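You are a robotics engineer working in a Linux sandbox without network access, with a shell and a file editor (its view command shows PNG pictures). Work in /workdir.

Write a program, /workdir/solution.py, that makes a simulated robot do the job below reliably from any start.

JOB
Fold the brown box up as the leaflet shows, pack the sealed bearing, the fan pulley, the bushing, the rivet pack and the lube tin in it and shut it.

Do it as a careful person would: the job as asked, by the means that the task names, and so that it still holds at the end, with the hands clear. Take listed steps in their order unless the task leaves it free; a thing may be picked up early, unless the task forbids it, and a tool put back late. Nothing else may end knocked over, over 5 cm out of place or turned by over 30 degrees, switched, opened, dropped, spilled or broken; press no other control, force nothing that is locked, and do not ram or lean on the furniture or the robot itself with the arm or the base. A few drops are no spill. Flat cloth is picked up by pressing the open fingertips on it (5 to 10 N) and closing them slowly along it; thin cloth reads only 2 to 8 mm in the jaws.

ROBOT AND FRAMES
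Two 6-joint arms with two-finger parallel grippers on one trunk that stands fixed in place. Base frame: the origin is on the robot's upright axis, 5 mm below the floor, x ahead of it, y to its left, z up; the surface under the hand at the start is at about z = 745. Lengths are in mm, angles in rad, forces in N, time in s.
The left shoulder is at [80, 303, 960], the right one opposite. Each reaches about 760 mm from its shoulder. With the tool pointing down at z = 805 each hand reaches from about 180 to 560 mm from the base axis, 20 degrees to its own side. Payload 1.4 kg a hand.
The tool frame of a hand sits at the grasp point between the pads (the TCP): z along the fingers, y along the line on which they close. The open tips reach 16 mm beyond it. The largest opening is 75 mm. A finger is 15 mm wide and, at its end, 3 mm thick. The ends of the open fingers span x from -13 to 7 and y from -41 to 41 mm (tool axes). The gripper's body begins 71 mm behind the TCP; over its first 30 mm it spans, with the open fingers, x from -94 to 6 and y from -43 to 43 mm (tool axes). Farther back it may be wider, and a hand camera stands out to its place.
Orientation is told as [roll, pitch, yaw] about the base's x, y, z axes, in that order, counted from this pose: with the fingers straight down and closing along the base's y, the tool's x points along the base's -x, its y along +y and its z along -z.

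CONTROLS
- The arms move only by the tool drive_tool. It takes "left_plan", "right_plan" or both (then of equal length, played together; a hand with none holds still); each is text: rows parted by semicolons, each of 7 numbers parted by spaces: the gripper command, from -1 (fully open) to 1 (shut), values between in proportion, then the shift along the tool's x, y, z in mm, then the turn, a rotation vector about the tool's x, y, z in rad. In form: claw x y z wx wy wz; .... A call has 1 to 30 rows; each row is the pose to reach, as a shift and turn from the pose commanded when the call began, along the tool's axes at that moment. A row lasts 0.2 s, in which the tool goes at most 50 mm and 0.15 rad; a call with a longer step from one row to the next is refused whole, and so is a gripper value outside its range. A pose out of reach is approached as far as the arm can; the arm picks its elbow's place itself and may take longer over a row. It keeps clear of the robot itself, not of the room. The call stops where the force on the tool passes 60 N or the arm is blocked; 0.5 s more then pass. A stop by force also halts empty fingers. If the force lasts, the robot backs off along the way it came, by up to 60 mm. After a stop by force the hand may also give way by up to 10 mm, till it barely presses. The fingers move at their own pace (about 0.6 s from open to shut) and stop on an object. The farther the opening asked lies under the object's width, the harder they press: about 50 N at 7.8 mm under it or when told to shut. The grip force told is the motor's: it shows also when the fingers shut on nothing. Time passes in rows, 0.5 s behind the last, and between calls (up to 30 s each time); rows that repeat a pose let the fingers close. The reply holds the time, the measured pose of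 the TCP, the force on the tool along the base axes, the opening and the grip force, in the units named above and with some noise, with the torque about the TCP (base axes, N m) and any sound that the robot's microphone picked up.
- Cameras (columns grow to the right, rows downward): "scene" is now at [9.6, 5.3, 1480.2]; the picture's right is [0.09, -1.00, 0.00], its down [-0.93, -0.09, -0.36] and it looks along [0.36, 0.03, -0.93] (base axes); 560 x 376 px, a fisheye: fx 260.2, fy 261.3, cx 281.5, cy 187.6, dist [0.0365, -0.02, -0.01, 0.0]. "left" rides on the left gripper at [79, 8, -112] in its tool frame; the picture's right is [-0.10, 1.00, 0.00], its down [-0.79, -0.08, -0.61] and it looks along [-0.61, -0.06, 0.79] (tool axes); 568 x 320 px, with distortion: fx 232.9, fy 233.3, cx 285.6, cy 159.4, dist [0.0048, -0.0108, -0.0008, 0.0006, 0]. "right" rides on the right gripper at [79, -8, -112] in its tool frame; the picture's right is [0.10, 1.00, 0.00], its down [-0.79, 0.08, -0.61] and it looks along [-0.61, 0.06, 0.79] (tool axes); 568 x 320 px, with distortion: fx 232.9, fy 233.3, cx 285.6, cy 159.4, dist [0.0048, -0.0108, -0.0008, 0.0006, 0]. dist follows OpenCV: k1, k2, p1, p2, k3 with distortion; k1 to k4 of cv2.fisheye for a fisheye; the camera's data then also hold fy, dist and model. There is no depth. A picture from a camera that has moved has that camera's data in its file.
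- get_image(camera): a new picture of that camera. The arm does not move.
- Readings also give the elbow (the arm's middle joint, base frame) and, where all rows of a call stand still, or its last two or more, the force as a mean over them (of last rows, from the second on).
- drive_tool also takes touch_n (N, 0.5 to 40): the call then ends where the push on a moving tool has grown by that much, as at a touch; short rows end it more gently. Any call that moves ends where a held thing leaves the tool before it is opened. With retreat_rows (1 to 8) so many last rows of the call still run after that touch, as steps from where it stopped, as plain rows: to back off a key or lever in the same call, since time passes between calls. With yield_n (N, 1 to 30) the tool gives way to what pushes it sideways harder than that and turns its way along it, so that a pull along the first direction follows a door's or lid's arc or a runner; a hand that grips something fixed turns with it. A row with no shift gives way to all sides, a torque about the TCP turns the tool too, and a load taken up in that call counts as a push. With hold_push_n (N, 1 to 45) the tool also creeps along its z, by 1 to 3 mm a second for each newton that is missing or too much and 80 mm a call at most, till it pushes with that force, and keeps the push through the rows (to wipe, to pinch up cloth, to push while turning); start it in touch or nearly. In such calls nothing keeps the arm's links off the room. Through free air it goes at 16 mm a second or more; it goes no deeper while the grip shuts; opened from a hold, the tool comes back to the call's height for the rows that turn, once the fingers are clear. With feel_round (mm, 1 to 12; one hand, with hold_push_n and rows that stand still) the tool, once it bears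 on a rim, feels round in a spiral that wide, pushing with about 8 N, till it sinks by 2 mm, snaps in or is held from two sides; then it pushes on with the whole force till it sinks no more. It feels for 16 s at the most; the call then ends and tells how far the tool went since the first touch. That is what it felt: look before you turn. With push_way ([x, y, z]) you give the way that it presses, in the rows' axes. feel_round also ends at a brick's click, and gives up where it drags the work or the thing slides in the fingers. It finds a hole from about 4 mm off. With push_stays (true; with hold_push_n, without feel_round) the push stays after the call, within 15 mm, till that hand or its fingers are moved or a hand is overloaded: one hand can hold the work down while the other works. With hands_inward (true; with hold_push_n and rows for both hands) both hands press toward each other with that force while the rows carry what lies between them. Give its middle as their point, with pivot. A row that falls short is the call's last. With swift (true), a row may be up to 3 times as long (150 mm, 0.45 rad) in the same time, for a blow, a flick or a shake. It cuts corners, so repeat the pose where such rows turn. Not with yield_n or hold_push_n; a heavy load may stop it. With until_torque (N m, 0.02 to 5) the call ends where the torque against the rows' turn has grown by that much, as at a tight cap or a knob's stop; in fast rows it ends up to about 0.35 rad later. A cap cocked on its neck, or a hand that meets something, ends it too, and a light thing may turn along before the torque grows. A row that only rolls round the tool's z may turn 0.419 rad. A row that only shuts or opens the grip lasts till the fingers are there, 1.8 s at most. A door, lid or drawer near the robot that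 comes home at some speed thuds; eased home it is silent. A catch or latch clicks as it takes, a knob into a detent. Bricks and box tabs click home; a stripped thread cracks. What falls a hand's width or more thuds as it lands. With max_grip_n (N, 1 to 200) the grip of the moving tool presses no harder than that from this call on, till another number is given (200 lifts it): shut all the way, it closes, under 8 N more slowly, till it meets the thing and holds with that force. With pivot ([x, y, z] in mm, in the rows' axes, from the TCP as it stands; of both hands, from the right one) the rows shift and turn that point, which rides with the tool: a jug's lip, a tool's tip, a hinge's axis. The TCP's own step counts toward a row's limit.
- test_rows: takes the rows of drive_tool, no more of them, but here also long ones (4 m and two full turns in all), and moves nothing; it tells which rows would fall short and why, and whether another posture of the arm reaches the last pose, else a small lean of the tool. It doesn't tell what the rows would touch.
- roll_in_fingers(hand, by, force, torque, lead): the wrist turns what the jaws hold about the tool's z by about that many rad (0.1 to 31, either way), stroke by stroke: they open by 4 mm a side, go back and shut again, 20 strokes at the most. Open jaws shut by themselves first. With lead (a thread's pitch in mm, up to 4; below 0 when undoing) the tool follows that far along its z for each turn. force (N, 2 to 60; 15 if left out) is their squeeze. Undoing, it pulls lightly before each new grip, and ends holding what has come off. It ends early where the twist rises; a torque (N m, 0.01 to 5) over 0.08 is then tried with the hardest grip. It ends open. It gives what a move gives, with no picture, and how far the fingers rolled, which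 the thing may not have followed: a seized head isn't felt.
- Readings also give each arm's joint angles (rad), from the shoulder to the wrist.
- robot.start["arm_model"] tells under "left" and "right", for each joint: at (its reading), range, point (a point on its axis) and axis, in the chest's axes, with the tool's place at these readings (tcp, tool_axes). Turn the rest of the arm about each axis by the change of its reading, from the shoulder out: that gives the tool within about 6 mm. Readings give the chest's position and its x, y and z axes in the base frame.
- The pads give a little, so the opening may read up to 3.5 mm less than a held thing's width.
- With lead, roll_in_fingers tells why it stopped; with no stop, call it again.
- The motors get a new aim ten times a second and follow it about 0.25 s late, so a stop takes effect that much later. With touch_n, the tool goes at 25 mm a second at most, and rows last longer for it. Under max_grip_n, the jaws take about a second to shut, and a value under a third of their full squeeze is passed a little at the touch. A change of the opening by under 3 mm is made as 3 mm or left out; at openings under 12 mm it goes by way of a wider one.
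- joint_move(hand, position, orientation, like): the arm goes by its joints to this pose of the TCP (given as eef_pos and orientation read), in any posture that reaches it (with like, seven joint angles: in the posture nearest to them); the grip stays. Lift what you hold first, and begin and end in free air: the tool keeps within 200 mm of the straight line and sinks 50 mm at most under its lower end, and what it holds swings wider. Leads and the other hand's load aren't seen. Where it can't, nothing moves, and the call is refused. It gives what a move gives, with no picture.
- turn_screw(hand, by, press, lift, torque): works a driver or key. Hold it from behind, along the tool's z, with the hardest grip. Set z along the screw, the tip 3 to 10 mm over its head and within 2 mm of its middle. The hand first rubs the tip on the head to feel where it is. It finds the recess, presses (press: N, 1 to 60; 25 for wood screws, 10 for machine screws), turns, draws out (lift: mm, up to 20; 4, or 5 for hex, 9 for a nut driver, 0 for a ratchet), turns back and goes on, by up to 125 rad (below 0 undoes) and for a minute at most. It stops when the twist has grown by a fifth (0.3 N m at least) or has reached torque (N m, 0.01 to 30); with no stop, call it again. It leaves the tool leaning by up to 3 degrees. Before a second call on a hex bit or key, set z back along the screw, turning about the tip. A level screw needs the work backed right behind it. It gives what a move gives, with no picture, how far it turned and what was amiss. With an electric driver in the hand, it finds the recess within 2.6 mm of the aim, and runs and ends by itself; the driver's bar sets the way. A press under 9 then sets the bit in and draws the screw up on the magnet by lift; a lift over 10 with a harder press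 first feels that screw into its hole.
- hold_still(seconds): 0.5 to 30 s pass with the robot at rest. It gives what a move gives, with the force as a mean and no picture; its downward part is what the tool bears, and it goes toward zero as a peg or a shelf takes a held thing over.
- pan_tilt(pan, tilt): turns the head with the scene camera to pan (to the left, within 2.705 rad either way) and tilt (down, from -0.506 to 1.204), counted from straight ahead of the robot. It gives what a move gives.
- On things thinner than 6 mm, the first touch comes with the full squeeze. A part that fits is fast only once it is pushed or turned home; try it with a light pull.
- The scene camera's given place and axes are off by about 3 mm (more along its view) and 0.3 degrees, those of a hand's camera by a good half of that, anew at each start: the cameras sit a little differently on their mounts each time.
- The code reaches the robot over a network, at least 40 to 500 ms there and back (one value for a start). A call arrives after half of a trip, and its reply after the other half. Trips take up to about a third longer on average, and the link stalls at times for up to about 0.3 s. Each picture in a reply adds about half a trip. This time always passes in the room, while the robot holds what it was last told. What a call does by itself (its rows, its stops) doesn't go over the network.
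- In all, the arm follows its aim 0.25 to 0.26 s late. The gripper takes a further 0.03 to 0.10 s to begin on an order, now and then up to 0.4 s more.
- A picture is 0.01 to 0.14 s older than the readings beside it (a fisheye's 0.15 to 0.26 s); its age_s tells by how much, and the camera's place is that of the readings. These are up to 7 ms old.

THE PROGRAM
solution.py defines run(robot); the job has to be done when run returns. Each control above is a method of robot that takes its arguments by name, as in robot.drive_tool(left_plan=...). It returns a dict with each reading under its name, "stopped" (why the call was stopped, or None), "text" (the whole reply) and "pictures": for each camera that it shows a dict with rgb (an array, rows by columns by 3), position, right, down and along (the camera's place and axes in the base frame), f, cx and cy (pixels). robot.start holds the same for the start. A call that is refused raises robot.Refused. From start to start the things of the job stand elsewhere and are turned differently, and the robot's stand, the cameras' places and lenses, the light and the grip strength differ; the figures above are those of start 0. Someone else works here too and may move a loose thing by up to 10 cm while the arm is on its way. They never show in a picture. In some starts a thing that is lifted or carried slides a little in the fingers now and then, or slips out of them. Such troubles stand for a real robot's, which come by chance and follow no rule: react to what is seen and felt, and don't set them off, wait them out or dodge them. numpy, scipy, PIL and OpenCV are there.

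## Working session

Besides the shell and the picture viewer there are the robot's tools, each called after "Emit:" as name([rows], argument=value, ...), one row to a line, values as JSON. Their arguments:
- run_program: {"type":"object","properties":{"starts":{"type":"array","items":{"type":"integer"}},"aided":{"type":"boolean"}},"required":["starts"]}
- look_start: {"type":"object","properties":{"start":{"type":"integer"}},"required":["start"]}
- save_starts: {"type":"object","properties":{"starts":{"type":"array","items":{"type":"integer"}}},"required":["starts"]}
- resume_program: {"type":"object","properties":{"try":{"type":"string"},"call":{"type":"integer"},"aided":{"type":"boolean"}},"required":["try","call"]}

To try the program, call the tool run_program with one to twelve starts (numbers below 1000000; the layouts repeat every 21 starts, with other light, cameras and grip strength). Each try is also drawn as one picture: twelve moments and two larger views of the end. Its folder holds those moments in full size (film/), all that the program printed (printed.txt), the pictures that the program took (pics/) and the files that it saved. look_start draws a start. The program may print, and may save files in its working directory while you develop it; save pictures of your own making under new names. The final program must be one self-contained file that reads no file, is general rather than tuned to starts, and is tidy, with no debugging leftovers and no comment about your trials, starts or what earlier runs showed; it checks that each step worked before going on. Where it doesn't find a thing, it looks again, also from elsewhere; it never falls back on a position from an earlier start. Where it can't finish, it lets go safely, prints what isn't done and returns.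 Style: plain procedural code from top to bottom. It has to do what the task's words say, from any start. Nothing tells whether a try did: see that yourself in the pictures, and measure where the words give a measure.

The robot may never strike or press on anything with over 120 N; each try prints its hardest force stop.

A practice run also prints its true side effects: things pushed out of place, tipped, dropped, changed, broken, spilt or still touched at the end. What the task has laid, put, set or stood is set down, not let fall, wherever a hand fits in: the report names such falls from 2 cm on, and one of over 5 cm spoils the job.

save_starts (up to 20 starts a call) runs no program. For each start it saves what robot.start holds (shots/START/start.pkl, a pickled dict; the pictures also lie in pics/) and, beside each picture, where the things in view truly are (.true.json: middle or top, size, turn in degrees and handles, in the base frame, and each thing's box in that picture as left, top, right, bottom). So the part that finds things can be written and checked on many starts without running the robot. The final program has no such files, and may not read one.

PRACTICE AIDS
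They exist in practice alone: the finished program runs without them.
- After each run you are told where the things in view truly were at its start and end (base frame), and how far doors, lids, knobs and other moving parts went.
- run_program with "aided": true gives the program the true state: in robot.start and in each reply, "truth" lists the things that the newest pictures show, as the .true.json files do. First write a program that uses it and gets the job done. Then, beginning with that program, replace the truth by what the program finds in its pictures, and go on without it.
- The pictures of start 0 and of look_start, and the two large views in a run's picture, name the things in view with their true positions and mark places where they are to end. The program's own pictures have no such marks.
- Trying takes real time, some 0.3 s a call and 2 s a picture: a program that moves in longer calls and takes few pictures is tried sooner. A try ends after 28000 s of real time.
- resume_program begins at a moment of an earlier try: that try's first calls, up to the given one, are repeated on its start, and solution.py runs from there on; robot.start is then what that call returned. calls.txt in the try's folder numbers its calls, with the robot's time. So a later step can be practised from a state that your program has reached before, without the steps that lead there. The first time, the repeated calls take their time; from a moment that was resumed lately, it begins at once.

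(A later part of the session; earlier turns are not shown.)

```bash
cd /workdir && cat src/i_work.py src/e_move.py src/k_run.py
```

```text
# ---------------------------------------------------------------- placing the box and the hands

HOLD_GAP = 60.0
GOOD_RATING = 2.6
PITCHES = np.arange(-20, 41, 10) * DEG


def holding(spots, press):
    """The task of pressing both fingertips on flat card, at one of these places in the box frame."""
    def keys(x, y, heading, pitch):
        point = place(box_point(x, y, CARD / 2), hand_axes(blend(EX, EY, heading), pitch),
                      fingertip(0, pitch), HOLD_GAP, -press * EZ)
        return [shifted(point, 70 * EZ), shifted(point, 0), point]

    options = [(*spot, heading, pitch) for spot, heading, pitch
               in product(spots, np.arange(0, 360, 30) * DEG, vec(-20, 15, 35) * DEG)]
    return options, keys, lambda x, y, *_: spots[x, y]


def swept_blocks(arm, points):
    return [ball for p, R, _, _ in points for ball in arm_blocks(arm, true_joints_for(arm, p, R))]


def plan_hands(task, helping, moving, parts):
    """The best rating, arm and options for a task and for the other hand's task that helps it."""
    best = 0, None, None, None
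    for rating, arm, option in ranked(*task, blocks=parts, touched=card_blocks(moving), count=5):
        if not helping:
            return rating, arm, option, None
        if best[0] > rating - 0.1:
            break
        keys = task[1](*option)
        guarded = [ball for p, R, gap, force in keys
                   for ball in guard_blocks(arm, true_joints_for(arm, p, R), gap, force)]
        blocks = parts + card_blocks(flat_panels()) + swept_blocks(arm, keys)
        for second, _, help_option in ranked(*helping, [other(arm)], blocks, guarded=guarded):
            both = max(min(rating, second) + 0.2 * (rating + second - 6), 0.01)
            if both > best[0]:
                best = both, arm, option, help_option
    return best


def pose_change(start, end):
    return np.concatenate([(end - start)[..., :2], wrap(end - start)[..., 2:]], -1)


def pose_distance(start, end):
    return norm(pose_change(start, end) * [1, 0.7, 170])


def card_on_way(poses, count):
    """Points of the card at so many stages of a slide to each of these poses."""
    stages = world.x[POSE] + np.linspace(0, pose_change(world.x[POSE], poses), count)
    origin, R = box_pose()
    points = (card_points(world.x, SLAB_POINTS[::4], SLAB_PANEL[::4]) - origin) @ R
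    return points @ turn(EZ, -stages[..., 2]) + (stages * [1, 1, 0] + origin * EZ)[..., None, :]


def slide_effort():
    """What a slide costs; it is more trouble with a flat or a laden box."""
    return 3 if not upright_walls() else 1 if world.packed else 0.3


def reachable_poses(pull):
    """The present pose and those that the box can be slid to, each with a cost that pulls toward the work pose."""
    poses = world.work_pose + vec(*product(range(-150, 121, 25), range(-320, 321, 40), np.arange(-50, 51, 10) * DEG))
    points = card_on_way(poses, 4)
    room = distance(points, fixed_blocks()).min(-1)
    overhang = (off_table(points[-1]) * (points[-1, ..., 2] < table_height() + 6)).max(-1)
    steady = np.maximum(off_table(points[-1].mean(-2)), off_table(poses) + 30) < -70
    usable = (room.min(0) > np.minimum(room[0], 20) - 2) & (room[-1] > 20) & steady
    in_way = sum((norm(points[1:, usable] - world.parts[name].centre).min((0, 2)) < 52)
                 * (20 if name in world.unmovable else 0.1) for name in loose_parts())
    efforts = slide_effort() + np.maximum(overhang[usable] - 30, 0) / 150
    poses = np.vstack([world.x[POSE], poses[usable]])
    return poses, pull * pose_distance(poses, world.work_pose) / 200 + np.r_[0, in_way + efforts]


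def best_pose(tasks, rating_here, pull):
    """Where the box had best be for one hand's task or for both hands' tasks."""
    poses, costs = reachable_poses(pull)
    shapes = [(*stack([keys(*option) for option in options])[:2], vec(*[cost(*option) for option in options]))
              for options, keys, cost in tasks]

    def in_reach(pose, arm, p, R, option_costs):
        change, origin = pose_change(poses[0], pose), box_pose()[0]
        turning = turn(EZ, change[2])
        ease = joint_ease(arm, true_joints_for(arm, (p - origin) @ turning.T + origin + change * [1, 1, 0],
                                               turning @ R))
        return ((2 + np.minimum(ease, 1) - option_costs) * (ease > 0)).max()

    hopes, best, best_value, trials = GOOD_RATING - costs, poses[0], -9, 0
    while trials < 30 and hopes.max() > best_value + 0.02:
        k = hopes.argmax()
        reach = vec(*[[in_reach(poses[k], arm, *shape) for arm in world.arms] for shape in shapes])
        bound = np.minimum(reach[0], reach[1:, ::-1].min(0, initial=3)).max()
        if bound > 0 and bound - costs[k] < hopes[k] - 0.01:
            hopes[k] = bound - costs[k]
            continue
        if bound > 0:
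            move_box(poses[k])
            rating, trials = min(rating_here(), GOOD_RATING), trials + 1
            move_box(poses[0])
            if rating > 0 and rating - costs[k] > best_value \
                    and (k == 0 or ranked(*slide_task(poses[k]), touched=card_blocks(FRONT))):
                best, best_value = poses[k], rating - costs[k]
            hopes = np.minimum(hopes, max(rating, 1.5) + pose_distance(poses, poses[k]) / 60 - costs)
        hopes[k] = -np.inf
    return best


def upright_walls():
    return [name for name in WALLS if angle_of(name) > 70 * DEG]


def slide_point(pose, option, share, held=True):
    """The jaws hold a wall, or press on the floor beside it, and have gone this share of the way to a pose."""
    wall, by_wall, lean, *posture = option
    origin, change, angle = box_pose()[0], pose_change(world.x[POSE], pose), angle_of(wall) + lean
    if by_wall:
        p, R, gap, force = crease_point(wall, posture, 0, polar(26, angle), angle - 88 * DEG,
                                        0.0 if held else 26.0 if world.packed else 50.0)
    else:
        p, R, gap, force = crease_point(wall, posture, 0, (-100, CARD / 2), 0.0, 75.0, (0, -12 * held))
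    turning = turn(EZ, share * change[2])
    return origin + share * change * [1, 1, 0] + turning @ (p - origin), turning @ R, gap, force


def slide_task(pose):
    def keys(*option):
        return [shifted(slide_point(pose, option, 0, False), 55 * EZ)] \
            + [slide_point(pose, option, share) for share in (0, 0.5, 1)]

    def cost(wall, by_wall, lean, *posture):
        loosens_tabs = world.locked and wall == "front wall"
        return crease_cost(*posture) + (lean + loosens_tabs if by_wall else 1.3)

    holds = [(wall, 1, 0) for wall in upright_walls()] + [(wall, 0, 0) for wall in WALLS if not world.packed] \
        + [(wall, 1, 24 * DEG) for wall in upright_walls() if max(map(angle_of, FRONT_EARS)) < 30 * DEG]
    return [(*hold, *posture) for hold in holds for posture in crease_options((-60, -30, 0, 30, 60))], keys, cost


def slide_box(pose):
    """Take the box to this x, y and yaw."""
    def at(share, held=True):
        return slide_point(pose, option, share, held)

    arm, option = choose("slide the box", *slide_task(pose),
                         blocks=part_blocks(*world.packed), touched=card_blocks(FRONT))
    travel(arm, shifted(at(0, False), 55 * EZ))
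    look(arm)
    move(arm, shifted(at(0, False), 55 * EZ), at(0, False), step=10, free=True)
    move(arm, at(0), hold=8, max_grip_n=25)
    if option[1] and arm.read_gap < 1:
        raise Failed("the fingers missed the " + option[0])
    move(arm, *map(at, np.linspace(0, 1, 7)[1:]), step=10, hold=2, free=bool(option[1]))
    move(arm, at(1, False), hold=3)
    move_box(world.x[POSE] + pose_change(world.x[POSE], pose))
    move(arm, shifted(arm.aim, 40 * EZ), shifted(arm.aim, 70 * EZ, 75.0), step=12)
    leave(arm)


def place_box(tasks, rating_here, pull=1.0):
    for _ in range(4):
        pose = best_pose(tasks, rating_here, pull)
        if pose_distance(world.x[POSE], pose) < 8:
            break
        log("slide", pose * [1, 1, 1 / DEG])  # DEV
        if make_room([block(point, (0, 0, 0), pad=15) for point in card_on_way(pose, 4)[1:].reshape(-1, 3)]):
            slide_box(pose)


def plan_work(what, task, helping=None, moving=()):
    """The arm and the options for a task and its helping task, with the parts that hinder them put aside."""
    unhindered, arm, option, _ = plan_hands(task, helping, moving, [])
    plan = plan_hands(task, helping, moving, part_blocks())
    if plan[0] < min(unhindered, GOOD_RATING) - 0.2:
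        make_room(swept_blocks(arm, task[1](*option)))
        plan = plan_hands(task, helping, moving, part_blocks())
    if not plan[0]:
        raise Failed("the arms have no room to " + what)
    log("plan", what, plan[1].hand[0], np.round(plan[2], 1).tolist(), np.round(plan[3] or [], 1).tolist(), round(plan[0] - 2, 2))  # DEV
    return plan[1:]


def take_places(what, task, helping=None, moving=()):
    """Place the box for a task, put the helping hand in its place and bring the other to its start."""
    place_box([task, helping] if helping else [task], lambda: plan_hands(task, helping, moving, [])[0])
    arm, option, help_option = plan_work(what, task, helping, moving)
    if helping:
        first, *others = helping[1](*help_option)
        travel(other(arm), first)
        move(other(arm), *others)
    travel(arm, task[1](*option)[0])
    look(arm)
    return arm, option


def work(arm, points, step=6.0, **options):
    """Follow a path while the holding hand leans against its sideways force."""
    path, holder = through(arm.aim, points, step), other(arm)
    p, R, gap, force = holder.aim
    leaning = [(p, R, gap, np.r_[-0.8 * point[3][:2], force[2:]]) for point in path]
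    play_joints([track(arm, path), track(holder, leaning)], **options)
    arm.aim, holder.aim = path[-1], leaning[-1]


def bend(arm, points, stride=5):
    """Work along points a few at a time, and adjust their forces by how far the hand lags or leads."""
    effort = 1.0
    efforts = []  # DEV
    for first in range(0, len(points), stride):
        work(arm, [(p, R, gap, force * np.repeat((effort, 1), 3))
                   for p, R, gap, force in points[first:first + stride]], 9)
        q = true_joints(arm)
        push = joint_loads(arm, q, arm.aim[3])[1]
        behind = push @ (true_joints_for(arm, *arm.aim[:2]) - q) / (push @ (push / STIFFNESS) + 0.02)
        efforts.append("%.1f %s" % (effort * (1 + behind), trs(world.last)))  # DEV
        effort = np.clip(effort * (1 + 0.7 * behind), 0.4, 1.8)
    log(" | ".join(efforts))  # DEV


def leave(arm):
    """Take both hands away from the box."""
    rest(arm)
    holder = other(arm)
    if not at_rest(holder):
        move(holder, shifted(holder.aim, 0), shifted(holder.aim, 70 * EZ), step=20)
        rest(holder)
    take_stock()


# ---------------------------------------------------------------- motion

REST_JOINTS = vec(-0.15, -0.45, 2.25, 1.25, np.pi / 2, 0)


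def call(name, **arguments):
    reply = getattr(world.robot, name)(**arguments)
    if "left_eef_pos" in reply:
        for arm in world.arms:
            read_arm(arm, reply)
    world.clicks += str(reply.get("heard")).count("click")
    world.last = reply  # DEV
    note_truth(reply)  # DEV
    [log("HEARD", line) for line in reply["text"].split("\n") if re.search("sound|hear|click|thud", line)]  # DEV
    return reply


def friction_lead(arm, load, way):
    """How far the command has to run ahead for each joint to move the given way."""
    learnt = np.where(way > 0, arm.extra[0], arm.extra[1])
    return way * (FRICTION + LOAD_FRICTION * np.abs(load)) + learnt


def plan_commands(arm, joints, gaps, forces):
    """Joint commands that allow for friction, sag and the force to be exerted."""
    weight, push = joint_loads(arm, joints, forces)
    push = push / np.maximum(strain(arm, joints, push), 1)[:, None]
    at, way, run, ways = true_joints(arm), arm.way, np.zeros(6), []
    for q, rising in zip(joints, np.diff(norm(push), prepend=np.inf) > 0.5):
        moving = np.abs(q - at) > 0.0015
        run = np.where(moving, np.where(np.sign(q - at) == way, run, 0) + np.abs(q - at), run)
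        way = np.where(moving, np.sign(q - at), 0 if rising else way)
        at = np.where(moving, q, at)
        ways.append(way)
    lead = friction_lead(arm, weight + push, np.array(ways)) + push / STIFFNESS
    read = joints - joint_error(world.x[arm.cal], weight + STIFFNESS * lead)
    low = np.maximum(arm.limits[:, 0] + 0.01, [-3, -3, FOREARM_BEND + 0.1, -3, 0, -3])
    commands = np.c_[np.clip(read + lead, low, arm.limits[:, 1] - 0.01), gaps]
    return SimpleNamespace(commands=commands, way=way, run=run, read=read[-1])


def send_rows(arms, commands, **options):
    """Play joint commands (rows by arms by 7) in one call; returns how many of them were played."""
    plans = {}
    for k, arm in enumerate(arms):
        (p0, R0), (p, R) = chain(arm, arm.command)[:2], chain(arm, commands[:, k, :6])[:2]
        rows = np.c_[np.clip(1 - commands[:, k, 6] / 37.5, -1, 1), (p - p0) @ R0, rotvec(R0.T @ R)]
        plans[arm.hand + "_plan"] = ";".join(" ".join("%.5f" % v for v in row) for row in rows)
    reply = call("drive_tool", **plans, **options)
    why = reply["stopped"] or " ".join(reply[key] for key in reply if "out of reach" in key)
    row = re.search(r"row (\d+)", why)
    played = min(int(row[1]), len(commands)) if row else len(commands)
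    for k, arm in enumerate(arms):
        arm.command, arm.gap = commands[played - 1, k, :6], commands[played - 1, k, 6]
        arm.in_step &= not why
    why and log("CUT", why)  # DEV
    if reply["stopped"] or re.search(r"short by \d\d", why):
        recover(arms, reply["stopped"])
    return played if reply["stopped"] else len(commands)


def wait(seconds):
    stopped = call("hold_still", seconds=seconds)["stopped"]
    if stopped:
        recover(world.arms, stopped)


def recover(arms, stopped):
    """Take up the commands again after a call fell short. A stop resets both arms; only a lost touch is harmless."""
    reply = call("hold_still", seconds=1)
    for arm in world.arms if stopped else arms:
        recover_command(arm, reply)
    if stopped and ("left the tool" not in stopped or any(arm.load for arm in arms)):
        raise Failed("a move was cut short: " + stopped)


def recover_command(arm, reply):
    """After a stop, work out the pose that the robot now aims at from the force that it reads."""
    p, _, points, axes = chain(arm, arm.q)
    torque = 1e-3 * cross(axes, p - points) @ reply[arm.hand + "_contact_force"] \
        + axes @ reply[arm.hand + "_wrist_torque"]
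    arm.command, arm.in_step = arm.q - torque / STIFFNESS, False
    arm.aim = here(arm)


def send_commands(arms, commands, **options):
    """Play joint commands, with as many rows between them and in as many calls as it takes."""
    while len(commands):
        knots = np.concatenate([[[np.r_[arm.command, arm.gap] for arm in arms]], commands])
        size = np.abs(np.diff(knots[..., :6], axis=0)).max((1, 2)) / 0.2
        for k, arm in enumerate(arms):
            p, R = chain(arm, knots[:, k, :6])[:2]
            size = np.maximum.reduce([size, norm(np.diff(p, axis=0)) / 47,
                                      norm(rotvec(inverse(R[:-1]) @ R[1:])) / 0.142])
        rows = np.concatenate([np.linspace(a, b, int(s) + 2)[1:] for a, b, s in zip(knots, knots[1:], size)])
        commands = rows[send_rows(arms, rows[:30], **options):]


def play_joints(tracks, hold=0, free=False, **options):
    """Follow (arm, joints, gaps, forces) tracks together. Free moves also teach the joint friction."""
    arms = [track[0] for track in tracks]
    plans = [plan_commands(*track) for track in tracks]
    rows = np.arange(max(len(plan.commands) for plan in plans) + hold)
    send_commands(arms, np.stack([plan.commands.take(rows, 0, mode="clip") for plan in plans], 1), **options)
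    for arm, plan in zip(arms, plans):
        arm.way = plan.way
        if free and arm.in_step:
            change = 0.4 * np.clip(plan.read - arm.q, -0.02, 0.02) * (plan.run > 0.03)
            arm.extra = arm.extra + [change * (plan.way > 0), change * (plan.way < 0)]


def track(arm, path):
    p, R, gaps, forces = (values[0] for values in stack([path]))
    joints = true_joints_for(arm, p, R)
    if joint_margin(arm, joints).min() < -0.2:
        raise Failed("a pose is out of the %s arm's reach" % arm.hand)
    return arm, joints, gaps, forces


def play(arm, path, **options):
    """Follow a path of (position, axes, gap, force) points, one every 0.2 s."""
    play_joints([track(arm, path)], **options)
    arm.aim = path[-1]


def place(point, R, tool, gap, force=np.zeros(3)):
    """The path point that has this point of the tool at that point of the room."""
    return point - R @ tool, R, gap, np.r_[force, tool]


def between(start, end, count):
    turning = rotvec(end[1] @ start[1].T)
    shares = np.arange(1, count + 1) / count
    gaps = start[2] + (end[2] - start[2]) * shares
    gaps *= (gaps > 12) | (end[2] > 0)                  # the jaws skip small orders, so they are shut in one step
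    return [(start[0] + (end[0] - start[0]) * t, rot(turning * t) @ start[1], gap, start[3] + (end[3] - start[3]) * t)
            for t, gap in zip(shares, gaps)]


def through(start, points, step):
    """A path from a start (left out) through the points, in steps of about this length."""
    path = [start]
    for end in points:
        last = path[-1]
        size = max(norm(end[0] - last[0]), 80 * norm(rotvec(end[1] @ last[1].T))) / step
        path += between(last, end, int(max(size, norm(end[3][:3] - last[3][:3]) / 9)) + 1)
    return path[1:]


def here(arm):
    return (*tool_pose(arm), arm.gap, NO_FORCE)


def lag(arm, point):
    """How far the tool's working spot is from where a path point has it."""
    return point[0] + point[1] @ point[3][3:] - tool_point(arm, point[3][3:])


def shifted(point, shift, gap=None):
    return point[0] + shift, point[1], point[2] if gap is None else gap, np.r_[0, 0, 0, point[3][3:]]


def move(arm, *points, step=15.0, **options):
    play(arm, through(arm.aim, points, step), **options)


def grip(arm, gap, force):
    """Work the fingers alone; returns the opening that they come to."""
    rows = np.array([[np.r_[arm.command, gap]]] * 5)
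    rows[0, 0, 5] -= 0.008 * (arm.way[5] or 1)          # a row that moves does not wait for the jaws
    send_rows([arm], rows, max_grip_n=force)
    arm.aim = (*arm.aim[:2], gap, arm.aim[3])
    return arm.read_gap


def joint_line(knots, step):
    return np.concatenate([np.linspace(a, b, int(np.abs(b - a).max() / step) + 2)[1:]
                           for a, b in zip(knots, knots[1:])])


def find_route(arm, start, goal, gap, blocks):
    """Joint-space corners of a clear route; near its ends it may pass as close as they lie."""
    ends = np.array([start, goal])
    room, tips = clearance(arm, ends, gap, blocks), true_chain(arm, ends)[0]

    def clear(a, b):
        q = joint_line([a, b], 0.04)
        away = norm(true_chain(arm, q)[0][:, None] - tips)
        wanted = np.minimum((np.minimum(room, 12) - 4 + 0.2 * away).min(1), 25)
        return (clearance(arm, q, gap, blocks) > wanted).all()

    if clear(start, goal):
        return [start, goal]
    lifts = [np.zeros(6), vec(0, -0.2, 0.05, 0.1, 0, 0), vec(0, -0.45, 0.15, 0.15, 0, 0)]
    firsts, lasts = ([q for q in (np.clip(end + lift, *(arm.limits + [0.15, -0.15]).T) for lift in lifts)
                      if clear(end, q)] for end in ends)
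    random = np.random.default_rng(0)
    for spread in (0, 0.2, 0.4, 0.7):
        vias = start + (goal - start) * random.uniform(0.2, 0.8, (60, 1)) \
            + spread * (random.normal(size=(60, 6)) - [0, 1.2, 0, 0, 0, 0])
        vias = vias[(joint_margin(arm, vias) > 0.1) & (clearance(arm, vias, gap, blocks) > 30)]
        middles = [[q] for q in sorted(vias, key=lambda q: norm(q - ends).sum())[:12]] if spread else [[]]
        for middle, first, last in product(middles, firsts, lasts):
            knots = [first] + middle + [last]
            if all(clear(a, b) for a, b in zip(knots, knots[1:])):
                return [start] + knots + [goal]
    raise Failed("the %s arm has no clear route" % arm.hand)


def travel_joints(arm, goal, gap=None):
    gap = arm.gap if gap is None else gap
    route = find_route(arm, true_joints(arm), goal, max(gap, arm.read_gap), everything_but(arm))
    joints = joint_line(route, 0.01)
    p, R = true_chain(arm, joints)[:2]
    steps = np.maximum.reduce([norm(np.diff(p, axis=0)) / 40, np.abs(np.diff(joints, axis=0)).max(1) / 0.16,
                               norm(np.diff(R, axis=0).reshape(-1, 9)) / 0.17])
    rows = np.r_[np.nonzero(np.diff(np.floor(np.r_[0, np.cumsum(steps)] + 0.5)))[0], -1]
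    play_joints([(arm, joints[rows], np.full(len(rows), gap), NO_FORCE)], hold=1, free=True)
    arm.aim = (p[-1], R[-1], gap, NO_FORCE)


def travel(arm, point):
    """Go to a point in free air by a clear route."""
    travel_joints(arm, true_joints_for(arm, *point[:2]), point[2])
    if not arm.in_step:
        take_control(arm)
        move(arm, shifted(point, 0), hold=1)


def at_rest(arm):
    return np.abs(true_joints(arm) - REST_JOINTS).max() < 0.15


def rest(arm):
    if not at_rest(arm):
        travel_joints(arm, REST_JOINTS)
    if not arm.in_step:
        take_control(arm)


def take_control(arm):
    """Make the robot's own idea of the commanded pose known, by commanding the present one."""
    p, R = arm.read_p + 5 * EZ, arm.read_R
    call("joint_move", hand=arm.hand, position=p.tolist(), like=np.insert(arm.q, 2, 0).tolist(),
         orientation=Rotation.from_matrix(R @ TOOL_DOWN).as_euler("xyz").tolist())
    arm.command, arm.in_step = solve_joints(arm, p, R), True
    arm.aim = here(arm)


# ---------------------------------------------------------------- the job

def let_go():
    """Set down what a hand still holds, and take both hands out of the way."""
    for arm in sorted(world.arms, key=lambda arm: arm.read_gap):
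        if not at_rest(arm):
            arm.aim, held, arm.load = here(arm), arm.load and arm.read_gap > 20, None
            if held:
                move(arm, shifted(arm.aim, (table_height() + 20 - arm.aim[0][2]) * EZ), step=5)
            grip(arm, min(arm.read_gap + 16, 75) if held else 75, 20)
            backs = [shifted(arm.aim, 45 * EZ - length * arm.aim[1][:, 2]) for length in (20, 60, 0)]
            backs = [point for point in backs if joint_margin(arm, true_joints_for(arm, *point[:2])) > 0]
            if backs and arm.aim[0][2] < table_height() + 150:
                move(arm, backs[0])
    doubt_all()
    for arm in sorted(world.arms, key=lambda arm: -arm.read_p[2]):
        rest(arm)


def achieve(what, done, action, tries=6):
    """Repeat an action till it is seen to have worked."""
    for _ in range(tries):
        if done():
            return
        checkpoint(what)  # DEV
        try:
            action()
        except Failed as trouble:
            print("%s: %s" % (what, trouble))
            log("TROUBLE", trouble)  # DEV
            let_go()
            take_stock()
    if not done():
        raise Failed("could not " + what)


def fold(name, least, action, tries=6):
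    achieve("fold the " + name, lambda: angle_of(name) > least * DEG, action, tries)


def fold_tray():
    world.work_pose[0] = 410
    sides = sorted(WALLS[:2], key=lambda name: -plan_hands(pinch_task(name, 48, 31 * DEG), None, (), [])[0])
    for name in 2 * sides:
        fold(name, 72, lambda: fold_panel(name, 142 * DEG), 10)
    for name in FRONT_EARS:
        fold(name, 70, lambda: fold_ear(name, 147 * DEG))
    for name in ("left back ear", "right back ear"):
        fold(name, 76, lambda: fold_ear(name, (110 if angle_of(name) < 40 * DEG else 162) * DEG))


def fold_front():
    world.work_pose[0] = 435
    fold("front wall", 30, lambda: raise_front() if angle_of(*FRONT) > 10 * DEG else lift_inner_wall(), 16)
    achieve("lock the inner wall", lambda: world.locked and angle_of("front wall") > 75 * DEG, roll_hem, 9)


def fold_lid():
    for name in ("left wing", "right wing"):
        fold(name, 88, lambda: fold_panel(name, 165 * DEG))
    fold("flap", 48, lambda: fold_panel("flap", 107 * DEG))
    achieve("lift the lid", lambda: angle_of("back wall", "lid") > 14 * DEG, lift_lid)
    achieve("raise the back wall", lambda: angle_of("back wall", "lid") > 42 * DEG, raise_back)


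def pack(name):
    """Take a part one move toward its place in the box, which is slid aside if it stands in the way."""
    if not plan_packing(world.parts[name])[1]:
        middle = [(box_point(0, 0, CARD / 2), heading, 0) for heading in HEADINGS]
        place_box([grasp_task(middle, 15 * DEG, 60)], lambda: GOOD_RATING * bool(plan_packing(world.parts[name])[1]))
    action, plan = plan_packing(world.parts[name])
    if not plan:
        raise Failed("no hand gets at the " + name)
    log("pack", name, plan[0].hand[0], *[vec(*o) for o in plan[1:3]]) if action is transfer else log("drag", name, plan[0].hand[0], vec(*plan[1]))  # DEV
    action(world.parts[name], *plan)
    take_stock(check_contents=True)


def pack_parts():
    world.work_pose += vec(-10, -20 * world.front_arm.side, 20 * DEG * world.front_arm.side)
    place_for_shutting(3)
    world.tray_ready = True
    farthest_first = sorted(PARTS, key=lambda name: -norm(world.parts[name].centre - world.front_arm.shoulder))
    for name in ["bushing"] + 2 * farthest_first:
        achieve("pack the " + name, lambda: name in world.packed, lambda: pack(name), 14)


def shut_box():
    achieve("shut the lid", lambda: angle_of("back wall", "lid") > 170 * DEG, shut_lid)


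def run(robot):
    begin(robot)
    steps = [("finding the things", survey), ("folding the sides and ears", fold_tray),
             ("folding the front wall", fold_front), ("folding the back wall and lid", fold_lid),
             ("packing the parts", pack_parts), ("shutting the box", shut_box)]
    try:
        while steps:
            steps[0][1]()
            steps.pop(0)
    except (Failed, robot.Refused) as trouble:
        print("Stopped, %s. Not done: %s." % (trouble, ", ".join(name for name, _ in steps)))
        try:
            let_go()
        except (Failed, robot.Refused) as more:
            print("The hands are not fully clear:", more)
```

```bash
cd /workdir && grep -n "^## " runs/110_start85/log.txt | tail -12; sed -n "/^## 716 /,\$p" runs/110_start85/log.txt | cut -c1-260 | head -50
```

```text
123:## 485 lock the inner wall t1085
138:## 521 fold the left wing t1183
149:## 569 fold the left wing t1283
155:## 594 fold the right wing t1342
170:## 669 fold the flap t1495
179:## 716 lift the lid t1583
182:## 736 lift the lid t1639
186:## 756 lift the lid t1695
189:## 776 lift the lid t1750
192:## 796 lift the lid t1805
196:## 816 lift the lid t1861
199:## 836 end t1918
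## 716 lift the lid t1583
plan lift the lid r [0.0,-1.0,0.5,0.9,1.0] [0.0,-20.0,5.8,0.3] 0.3
L730 0.89 B15
## 736 lift the lid t1639
plan lift the lid r [0.0,-1.0,0.5,0.9,1.0] [0.0,-20.0,5.8,0.3] 0.3
L750 0.89 Lid-3
L756 0.91 @460,127,182
## 756 lift the lid t1695
plan lift the lid r [0.0,-1.0,0.5,0.9,1.0] [0.0,-20.0,5.8,0.3] 0.3
L770 0.90 Lid-6
## 776 lift the lid t1750
plan lift the lid r [0.0,-1.0,0.5,0.9,1.0] [0.0,-20.0,5.8,0.3] 0.3
L790 0.85 Lid-3
## 796 lift the lid t1805
plan lift the lid r [0.0,-1.0,0.5,0.9,1.0] [0.0,-20.0,5.8,0.3] 0.3
L810 0.91 B11
L816 0.91 @465,124,181
## 816 lift the lid t1861
plan lift the lid r [0.0,-1.0,0.5,0.9,1.0] [0.0,-20.0,5.8,0.3] 0.3
L830 0.91 B18(14) Lid-6
## 836 end t1918
```

```bash
cd /workdir && sed -n "/^## 840 /,\$p" runs/110_start88/log.txt | cut -c1-260 | head -24; for r in runs/1[01]*_start*/; do grep -H "plan lift the lid" $r/log.txt 2>/dev/null| cut -c1-150; done
```

```text
## 840 lift the lid t1606
plan lift the lid r [0.0,-1.0,0.5,0.9,1.0] [0.0,0.0,0.0,0.6] 0.3
L854 0.90 B14
## 860 lift the lid t1655
plan lift the lid r [0.0,-1.0,0.5,0.9,1.0] [0.0,0.0,0.0,0.6] 0.3
L874 0.90 B11
## 880 lift the lid t1703
plan lift the lid r [0.0,-1.0,0.5,0.9,1.0] [0.0,0.0,0.0,0.6] 0.3
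## 900 lift the lid t1752
plan lift the lid r [0.0,-1.0,0.5,0.9,1.0] [0.0,0.0,0.0,0.6] 0.3
## 920 lift the lid t1802
plan lift the lid r [0.0,-1.0,0.5,0.9,1.0] [0.0,0.0,0.0,0.6] 0.3
L925 0.87 @466,93,173 err6,-3,0,-1
L934 0.91 B16 Lid-5
L940 0.89 err7,-7,0,-1
## 940 lift the lid t1851
plan lift the lid r [0.0,-1.0,0.5,0.9,1.0] [0.0,0.0,0.0,0.6] 0.3
## 960 end t1900
runs/100_start74//log.txt:plan lift the lid l [0.0,1.0,0.7,1.2,1.0] [0.0,-20.0,2.6,0.6] 0.45
runs/100_start76//log.txt:plan lift the lid l [0.0,1.0,0.5,0.9,1.0] [0.0,0.0,3.1,0.6] 0.3
runs/100_start76//log.txt:plan lift the lid l [0.0,1.0,0.5,0.9,1.0] [0.0,0.0,3.1,0.6] 0.3
runs/100_start76//log.txt:plan lift the lid l [0.0,1.0,0.5,0.9,1.0] [0.0,0.0,3.1,0.6] 0.3
runs/100_start76//log.txt:plan lift the lid l [0.0,1.0,0.5,0.9,1.0] [0.0,-20.0,2.6,0.3] 0.3
runs/100_start78//log.txt:plan lift the lid l [0.0,1.0,0.7,1.2,1.0] [0.0,-20.0,3.1,0.6] 0.66
runs/100_start79//log.txt:plan lift the lid l [0.0,1.0,0.5,0.9,1.0] [0.0,0.0,3.1,0.6] 0.3
runs/100_start79//log.txt:plan lift the lid l [0.0,1.0,0.5,0.9,1.0] [0.0,0.0,3.1,0.6] 0.3
runs/100_start79//log.txt:plan lift the lid l [0.0,1.0,0.5,0.9,1.0] [0.0,0.0,3.1,0.6] 0.28
runs/100_start79//log.txt:plan lift the lid l [0.0,1.0,0.5,0.9,1.0] [0.0,0.0,3.1,0.6] 0.3
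runs/100_start80//log.txt:plan lift the lid l [0.0,1.0,0.3,0.9,1.0] [0.0,0.0,1.6,0.3] 0.41
runs/100_start81//log.txt:plan lift the lid l [0.0,1.0,0.3,0.9,1.0] [0.0,0.0,1.6,0.3] 0.31
runs/100_start81//log.txt:plan lift the lid l [0.0,1.0,0.5,0.9,1.0] [0.0,0.0,3.1,0.6] 0.3
runs/101_start75//log.txt:plan lift the lid l [0.0,1.0,0.7,1.2,1.0] [0.0,-20.0,2.6,0.6] 0.66
runs/101_start76//log.txt:plan lift the lid l [0.0,1.0,0.5,0.9,1.0] [0.0,0.0,3.1,0.6] 0.3
runs/101_start76//log.txt:plan lift the lid l [0.0,1.0,0.5,0.9,1.0] [0.0,0.0,3.1,0.6] 0.3
runs/101_start76//log.txt:plan lift the lid l [0.0,1.0,0.5,0.9,1.0] [0.0,0.0,3.1,0.6] 0.3
runs/101_start81//log.txt:plan lift the lid l [0.0,1.0,0.3,0.9,1.0] [0.0,0.0,1.6,0.3] 0.41
runs/101_start81//log.txt:plan lift the lid l [0.0,1.0,0.3,0.9,1.0] [0.0,0.0,1.6,0.3] 0.41
runs/101_start81//log.txt:plan lift the lid l [0.0,1.0,0.3,0.9,1.0] [0.0,0.0,1.6,0.3] 0.41
runs/101_start82//log.txt:plan lift the lid l [0.0,1.0,0.5,0.9,1.0] [0.0,-20.0,3.1,0.6] 0.3
runs/101_start82//log.txt:plan lift the lid l [0.0,1.0,0.5,0.9,1.0] [0.0,0.0,3.1,0.6] 0.3
runs/101_start83//log.txt:plan lift the lid l [0.0,1.0,0.7,1.2,1.0] [0.0,-20.0,2.6,0.6] 0.58
runs/101_start94//log.txt:plan lift the lid l [-25.0,1.0,0.7,0.9,1.0] [0.0,0.0,1.6,0.3] 0.05
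runs/101_start94//log.txt:plan lift the lid l [0.0,1.0,0.7,0.9,1.0] [0.0,-20.0,3.1,0.6] 0.2
runs/101_start94//log.txt:plan lift the lid l [0.0,1.0,0.7,0.9,1.0] [0.0,-20.0,3.1,0.6] 0.2
runs/110_start84//log.txt:plan lift the lid l [-25.0,1.0,0.7,1.2,1.0] [0.0,-20.0,2.6,0.6] 0.49
runs/110_start85//log.txt:plan lift the lid r [0.0,-1.0,0.5,0.9,1.0] [0.0,-20.0,5.8,0.3] 0.3
runs/110_start85//log.txt:plan lift the lid r [0.0,-1.0,0.5,0.9,1.0] [0.0,-20.0,5.8,0.3] 0.3
runs/110_start85//log.txt:plan lift the lid r [0.0,-1.0,0.5,0.9,1.0] [0.0,-20.0,5.8,0.3] 0.3
runs/110_start85//log.txt:plan lift the lid r [0.0,-1.0,0.5,0.9,1.0] [0.0,-20.0,5.8,0.3] 0.3
runs/110_start85//log.txt:plan lift the lid r [0.0,-1.0,0.5,0.9,1.0] [0.0,-20.0,5.8,0.3] 0.3
runs/110_start85//log.txt:plan lift the lid r [0.0,-1.0,0.5,0.9,1.0] [0.0,-20.0,5.8,0.3] 0.3
runs/110_start86//log.txt:plan lift the lid l [0.0,1.0,0.7,1.2,1.0] [0.0,-20.0,2.6,0.6] 0.48
runs/110_start87//log.txt:plan lift the lid l [0.0,1.0,0.7,1.2,1.0] [0.0,-20.0,2.6,0.6] 0.47
runs/110_start88//log.txt:plan lift the lid r [0.0,-1.0,0.5,0.9,1.0] [0.0,0.0,0.0,0.6] 0.3
runs/110_start88//log.txt:plan lift the lid r [0.0,-1.0,0.5,0.9,1.0] [0.0,0.0,0.0,0.6] 0.3
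runs/110_start88//log.txt:plan lift the lid r [0.0,-1.0,0.5,0.9,1.0] [0.0,0.0,0.0,0.6] 0.3
runs/110_start88//log.txt:plan lift the lid r [0.0,-1.0,0.5,0.9,1.0] [0.0,0.0,0.0,0.6] 0.3
runs/110_start88//log.txt:plan lift the lid r [0.0,-1.0,0.5,0.9,1.0] [0.0,0.0,0.0,0.6] 0.3
runs/110_start88//log.txt:plan lift the lid r [0.0,-1.0,0.5,0.9,1.0] [0.0,0.0,0.0,0.6] 0.3
runs/110_start89//log.txt:plan lift the lid l [0.0,1.0,0.7,1.2,1.0] [0.0,-20.0,2.6,0.6] 0.58
runs/110_start91//log.txt:plan lift the lid l [0.0,1.0,0.5,0.9,1.0] [0.0,-20.0,3.1,0.6] 0.3
```

```bash
cd /workdir && cat t20.py; cat rec.py | head -60; cat dev.py | head -120
```

```text
import sys,glob,re
for d in sorted(sum([glob.glob(f'runs/{a}*') for a in sys.argv[1:]],[])):
    try: t=open(d+'/log.txt').read()
    except: continue
    if not t: t=open(d+'/printed.txt').read()
    if 'plan shut' not in t: continue
    s=t.split('plan shut')[1]
    v=[tuple(map(int,m)) for m in re.findall(r'slid -?\d+ B(\d+) Fl(\d+) Lid(\d+)',s)]
    if not v: continue
    pre=re.findall(r'pinch.*want 1[01]\d.*Fl=(\d+)',t)
    print(d[5:],'pre',pre,'Fl',' '.join(str(x[1]) for x in v[:14]),'end',v[-1], 'n',t.count('plan shut'))
import pickle,time
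class Rec:
    def __init__(s,robot):
        s.r=robot; s.start=robot.start; s.Refused=robot.Refused; s.f=open('log.pkl','wb'); s.note={}; s.n=0; s.t=0
        pickle.dump(('start',{},robot.start,{}),s.f)
    def __getattr__(s,name):
        fn=getattr(s.r,name)
        def g(**k):
            t=time.time(); r=fn(**k); s.n+=1; s.t=r.get('time',s.t)
            pickle.dump((name,k,r,dict(s.note,wall=time.time()-t,n=s.n)),s.f); s.f.flush(); s.note={}
            return r
        return g
def load(d):
    L=[]
    with open(d+'/log.pkl','rb') as f:
        while True:
            try: L.append(pickle.load(f))
            except EOFError: return L
import glob,os,pickle
D=os.path.dirname(os.path.abspath(__file__))
for f in sorted(glob.glob(D+'/src/*.py')): exec(compile(open(f).read(),f,'exec'))
np.set_printoptions(suppress=True,precision=1,linewidth=200)
SH={'left side':'Ls','right side':'Rs','left front ear':'Lfe','right front ear':'Rfe','left back ear':'Lbe','right back ear':'Rbe','front wall':'F','wall top':'T','inner wall':'I','back wall':'B','lid':'Lid','lid flap':'Fl','left lid wing':'Lw','right lid wing':'Rw'}
MY={v:k.replace('lid flap','flap').replace('lid wing','wing') for k,v in SH.items()}
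def tr(r):
    o={}
    for t in r.get('truth',[]):
        if 'now' in t and t['name'][10:] in SH: o[SH[t['name'][10:]]]=t['now']
        if t['name']=='brown box': o['box']=(*t['centre'],t['yaw'],t['tilt'])
    return o
_seen={}
def trs(r,all=False):
    o=[]
    for k,v in sorted(tr(r).items()):
        v=tuple(int(a) for a in v) if k=='box' else round(v)
        if all or np.abs(np.subtract(_seen.get(k,0),v)).max()>(2 if k=='box' else 1): o.append(f'{k}={v}'.replace(' ','')); _seen[k]=v
    return ' '.join(o)
LOGF=None
def out(*a):
    t=' '.join(' '.join(str(v).split()).replace('[ ','[').replace(', ',',') for v in a)
    if LOGF: LOGF.write(t+'\n'); LOGF.flush()
    else: print(t)
log=lambda *a:out(*[np.array(v) if isinstance(v,list) and v and isinstance(v[0],np.floating) else v for v in a])
def show(a,tag='',t=vec(7,0,16)):
    p,R=tool_pose(a); c,Rb=box_pose()
    I=lambda v:','.join('%d'%round(x) for x in v)
    out(' ',tag,'tip',I(Rb.T@(p+R@t-c)),'F',I(Rb.T@np.array(world.last.get(a.hand+'_contact_force',[0,0,0]))),trs(world.last))
import zlib
def dump(): return zlib.compress(pickle.dumps({k:v for k,v in vars(world).items() if k not in('robot','last')}),1)
def undump(b): world.strokes={n:[0] for n in PANELS}; vars(world).setdefault('edge_push',3.); vars(world).setdefault('most_push',11.); vars(world).setdefault('locked',False); vars(world).update(pickle.loads(zlib.decompress(b) if b[0]==0x78 else b))
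def checkpoint(what):
    if LOGF: open(f'ck_{world.robot.n}.pkl','wb').write(dump())
    out('##',world.robot.n,what,'t%d'%world.robot.t)
def restore(rb,run,n):
    undump(open(glob.glob(f'{D}/runs/{run}*/ck_{n}.pkl')[0],'rb').read()); world.robot=rb; rb.n=n
def snapshot(): return {'world':dump()}
def overlay(view,k=2):
    im=cv2.resize(view.picture['rgb'][...,::-1],None,fx=k,fy=k,interpolation=cv2.INTER_CUBIC)
    cs,_=cv2.findContours(cv2.resize(np.uint8(view.hidden>0),None,fx=k,fy=k),cv2.RETR_LIST,cv2.CHAIN_APPROX_NONE); cv2.drawContours(im,cs,-1,(255,0,255),1)
    e=getattr(view,'edges',None) or visible_edges(view,world.x,camera_pose(view,world.x)); off=getattr(view,'offset',np.zeros(len(e.panel)))
    for p,o,b in zip(e.pixels,off,e.beyond):
        cv2.circle(im,tuple(np.int32(((p+.5)*k-.5)*16)),12,(0,255,0) if abs(o)<1.2 else (0,0,255) if np.isfinite(o) else (255,255,0) if b>=0 else (0,255,255),-1,cv2.LINE_AA,4)
    return im[::-1,::-1].copy() if view.arm else im
def sheet(ims,n=2,f='v/a.png'):
    h=max(i.shape[0] for i in ims); w=max(i.shape[1] for i in ims); ims=[np.pad(i,((0,h-i.shape[0]),(0,w-i.shape[1]),(0,0))) for i in ims]
    while len(ims)%n: ims.append(ims[0]*0)
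    cv2.imwrite(f,np.vstack([np.hstack(ims[i:i+n]) for i in range(0,len(ims),n)]))
def why(task,arms=None,blocks=(),touched=None):
    keys=stack([task[1](*o) for o in task[0]]); p,R,gap,force=keys
    touched=(card_blocks() if touched is None else touched)+[table_block()]
    for a in arms or world.arms:
        q=true_joints_for(a,p,R); m=joint_margin(a,q); c=clearance(a,q,gap,fixed_blocks()+list(blocks),touched)
        push=joint_loads(a,q,force)[1]; s=strain(a,q,push); am=joint_margin(a,q+push/STIFFNESS)
        k=np.argmax(np.minimum.reduce([(m-.05)/.2,(c-2)/20,(1.25-s)/.25,(am-.04)/.15]).min(1)); print(a.hand,np.round(task[0][k],2).tolist(),'jm',m[k].round(2).tolist(),'cl',c[k].round(),'strain',s[k].round(2).tolist(),'aim',am[k].round(2).tolist())

TRUE={}; THINGS={}; FRESH={}; world.clicks=0
def note_truth(r):
    t=tr(r); TRUE.update(t); THINGS.update({t['name']:t for t in r.get('truth',[])})
    if r.get('pictures'): FRESH.update(t)
    else: FRESH.clear()
def part_error(p): return 'err %s'%(p.centre[:2]-THINGS[p.name]['centre'][:2]).round() if p.name in THINGS else ''
_est={}
def compare(q):
    o=[]
    for k,n in MY.items():
        g=round(world.x[crease(n)]/DEG); t=round(FRESH[k]) if k in FRESH else None; g0,t0=_est.get(k,(0,0))
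        if abs(g-g0)>2 or t is not None and abs(t-t0)>3: o.append(f'{k}{g}'+(f'({t})' if t is not None and abs(t-g)>2 else '')); _est[k]=g,t0 if t is None else t
    p=world.x[POSE]*[1,1,1/DEG]
    if np.abs(p-_est.get('p',0)).max()>4: o.append('@%d,%d,%d'%tuple(p.round())); _est['p']=p
    if 'box' in FRESH:
        v=FRESH['box']; e=np.r_[world.x[BOX][:3]-v[:3],wrap(world.x[BOX][3]-v[3]*DEG)/DEG]
        if np.abs(e-_est.get('e',99)).max()>3.5: o.append('err%d,%d,%d,%d'%tuple(e.round())); _est['e']=e
    if o or q<.8: out(' L%d'%world.robot.n,'%.2f'%q,*o)
def state(run,n):
    """offline: the world as it was at the last picture up to call n"""
    import rec
    L=rec.load(glob.glob(D+'/runs/'+run+'*')[0])
    undump([x[3] for x in L[1:] if 'world' in x[3] and x[3]['n']<=n][-1]['world']); return L
def patch():
    """older pickles lack the furniture"""
    if hasattr(world,'furniture'):
        old=bool(world.furniture); del world.furniture; R=turn(EZ,0.03)
        world.table=block((540,0,table_height()),(360,620,.1),R) if old else block((600,0,table_height()),(300,500,.1))
        foot=vec(650,30,table_height()); world.walls=[]; world.table_warmth=-.1
        world.leaflet=[block(foot + R @ vec(87, 0, 125), (153, 222, 3), R @ turn(EY, -55 * DEG)),block(foot + R @ vec(140, 0, 50), (70, 215, 50), R)]*old
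        for a in world.arms: a.table_warmth=-.1
def plan_view(tag='',extra=()):
    k=.26; im=np.full((270,380,3),255,np.uint8); P=lambda p:np.int32(np.stack([190-k*p[...,1],265-k*p[...,0]],-1)*16)
    def rect(b,c,t=1): cv2.polylines(im,[P(b[:3]+(vec((1,1,0),(1,-1,0),(-1,-1,0),(-1,1,0))*b[3:6])@b[7:].reshape(3,3).T)],True,c,t,cv2.LINE_AA,4)
    rect(world.table,(200,120,0)); rect(PLINTH,(0,0,0)); [rect(b,(120,120,120)) for b in world.leaflet[:1]]
    for a in world.arms: cv2.circle(im,tuple(P(a.shoulder)),int(480*k*16),(200,255,200),1,cv2.LINE_AA,4)
    for x,c in [(world.x,(40,100,180))]+[(e,(0,170,0)) for e in extra]:
        for n,it in PANELS.items(): cv2.polylines(im,[P(np.array([panel_point(n,p,x) for p in it.outline]))],True,c,1,cv2.LINE_AA,4)
    for n,p in world.parts.items(): cv2.circle(im,tuple(P(p.centre)),int(p.size[0]/2*k*16),{'s':(130,130,130),'f':(0,0,0),'b':(0,180,220),'r':(0,0,255),'l':(255,0,0)}[n[0]],-1,cv2.LINE_AA,4)
    cv2.putText(im,str(tag),(3,14),0,.5,(0,0,0)); im[0]=im[:,0]=0
    return im
def restore_at(rb,run,n):
    """the world at any call of an earlier run"""
    import rec
    for name,k,r,note in rec.load(glob.glob(D+'/runs/'+run+'*')[0])[1:]:
        if note['n']>n: break
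        if 'world' in note: undump(note['world'])
        for arm in getattr(world,'arms',[]):
            if 'left_eef_pos' in r: read_arm(arm,r)
            if arm.hand+'_plan' in k:
                row=np.array(k[arm.hand+'_plan'].split(';')[-1].split(),float); p,R=chain(arm,arm.command)[:2]
                arm.command=solve_joints(arm,p+R@row[1:4],R@rot(row[4:])); arm.gap=37.5*(1-row[0])
    world.robot=rb; rb.n=n; world.last=rb.start
    for arm in world.arms: arm.aim=here(arm)
def tips(a,tag=''):
    p,R=tool_pose(a); c,Rb=box_pose(); I=lambda v:','.join('%.0f'%x for x in v)
    t=[Rb.T@(p+R@vec(1+6*np.sign(-R[2,0]),s*a.read_gap/2,16)-c) for s in(-1,1)]
    out(tag,*['%s,%.1f'%(I(v[:2]),v[2]) for v in t],'gap',a.read_gap,a.read_grip,'F',I(Rb.T@world.last.get(a.hand+'_contact_force',np.zeros(3))),'T',I(100*Rb.T@world.last.get(a.hand+'_wrist_torque',np.zeros(3))),trs(world.last))
def hem_state(arm,tag):
    t=tr(world.last); p,R=tool_pose(arm); c,Rb=box_pose()
    out(' ',tag,'tip',(Rb.T@(p+R@vec(-5,0,16)-c)+[0,91.5,0]).round(),'rail',(Rb.T@(p+R@RAIL-c)+[0,91.5,0]).round(),'gap',arm.read_gap,arm.read_grip,'F',(Rb.T@world.last.get(arm.hand+'_contact_force',np.zeros(3))).round(),[t.get(k) for k in('F','T','I','Ls')],t.get('box'))

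def panel_point(name, point, x=None):
```

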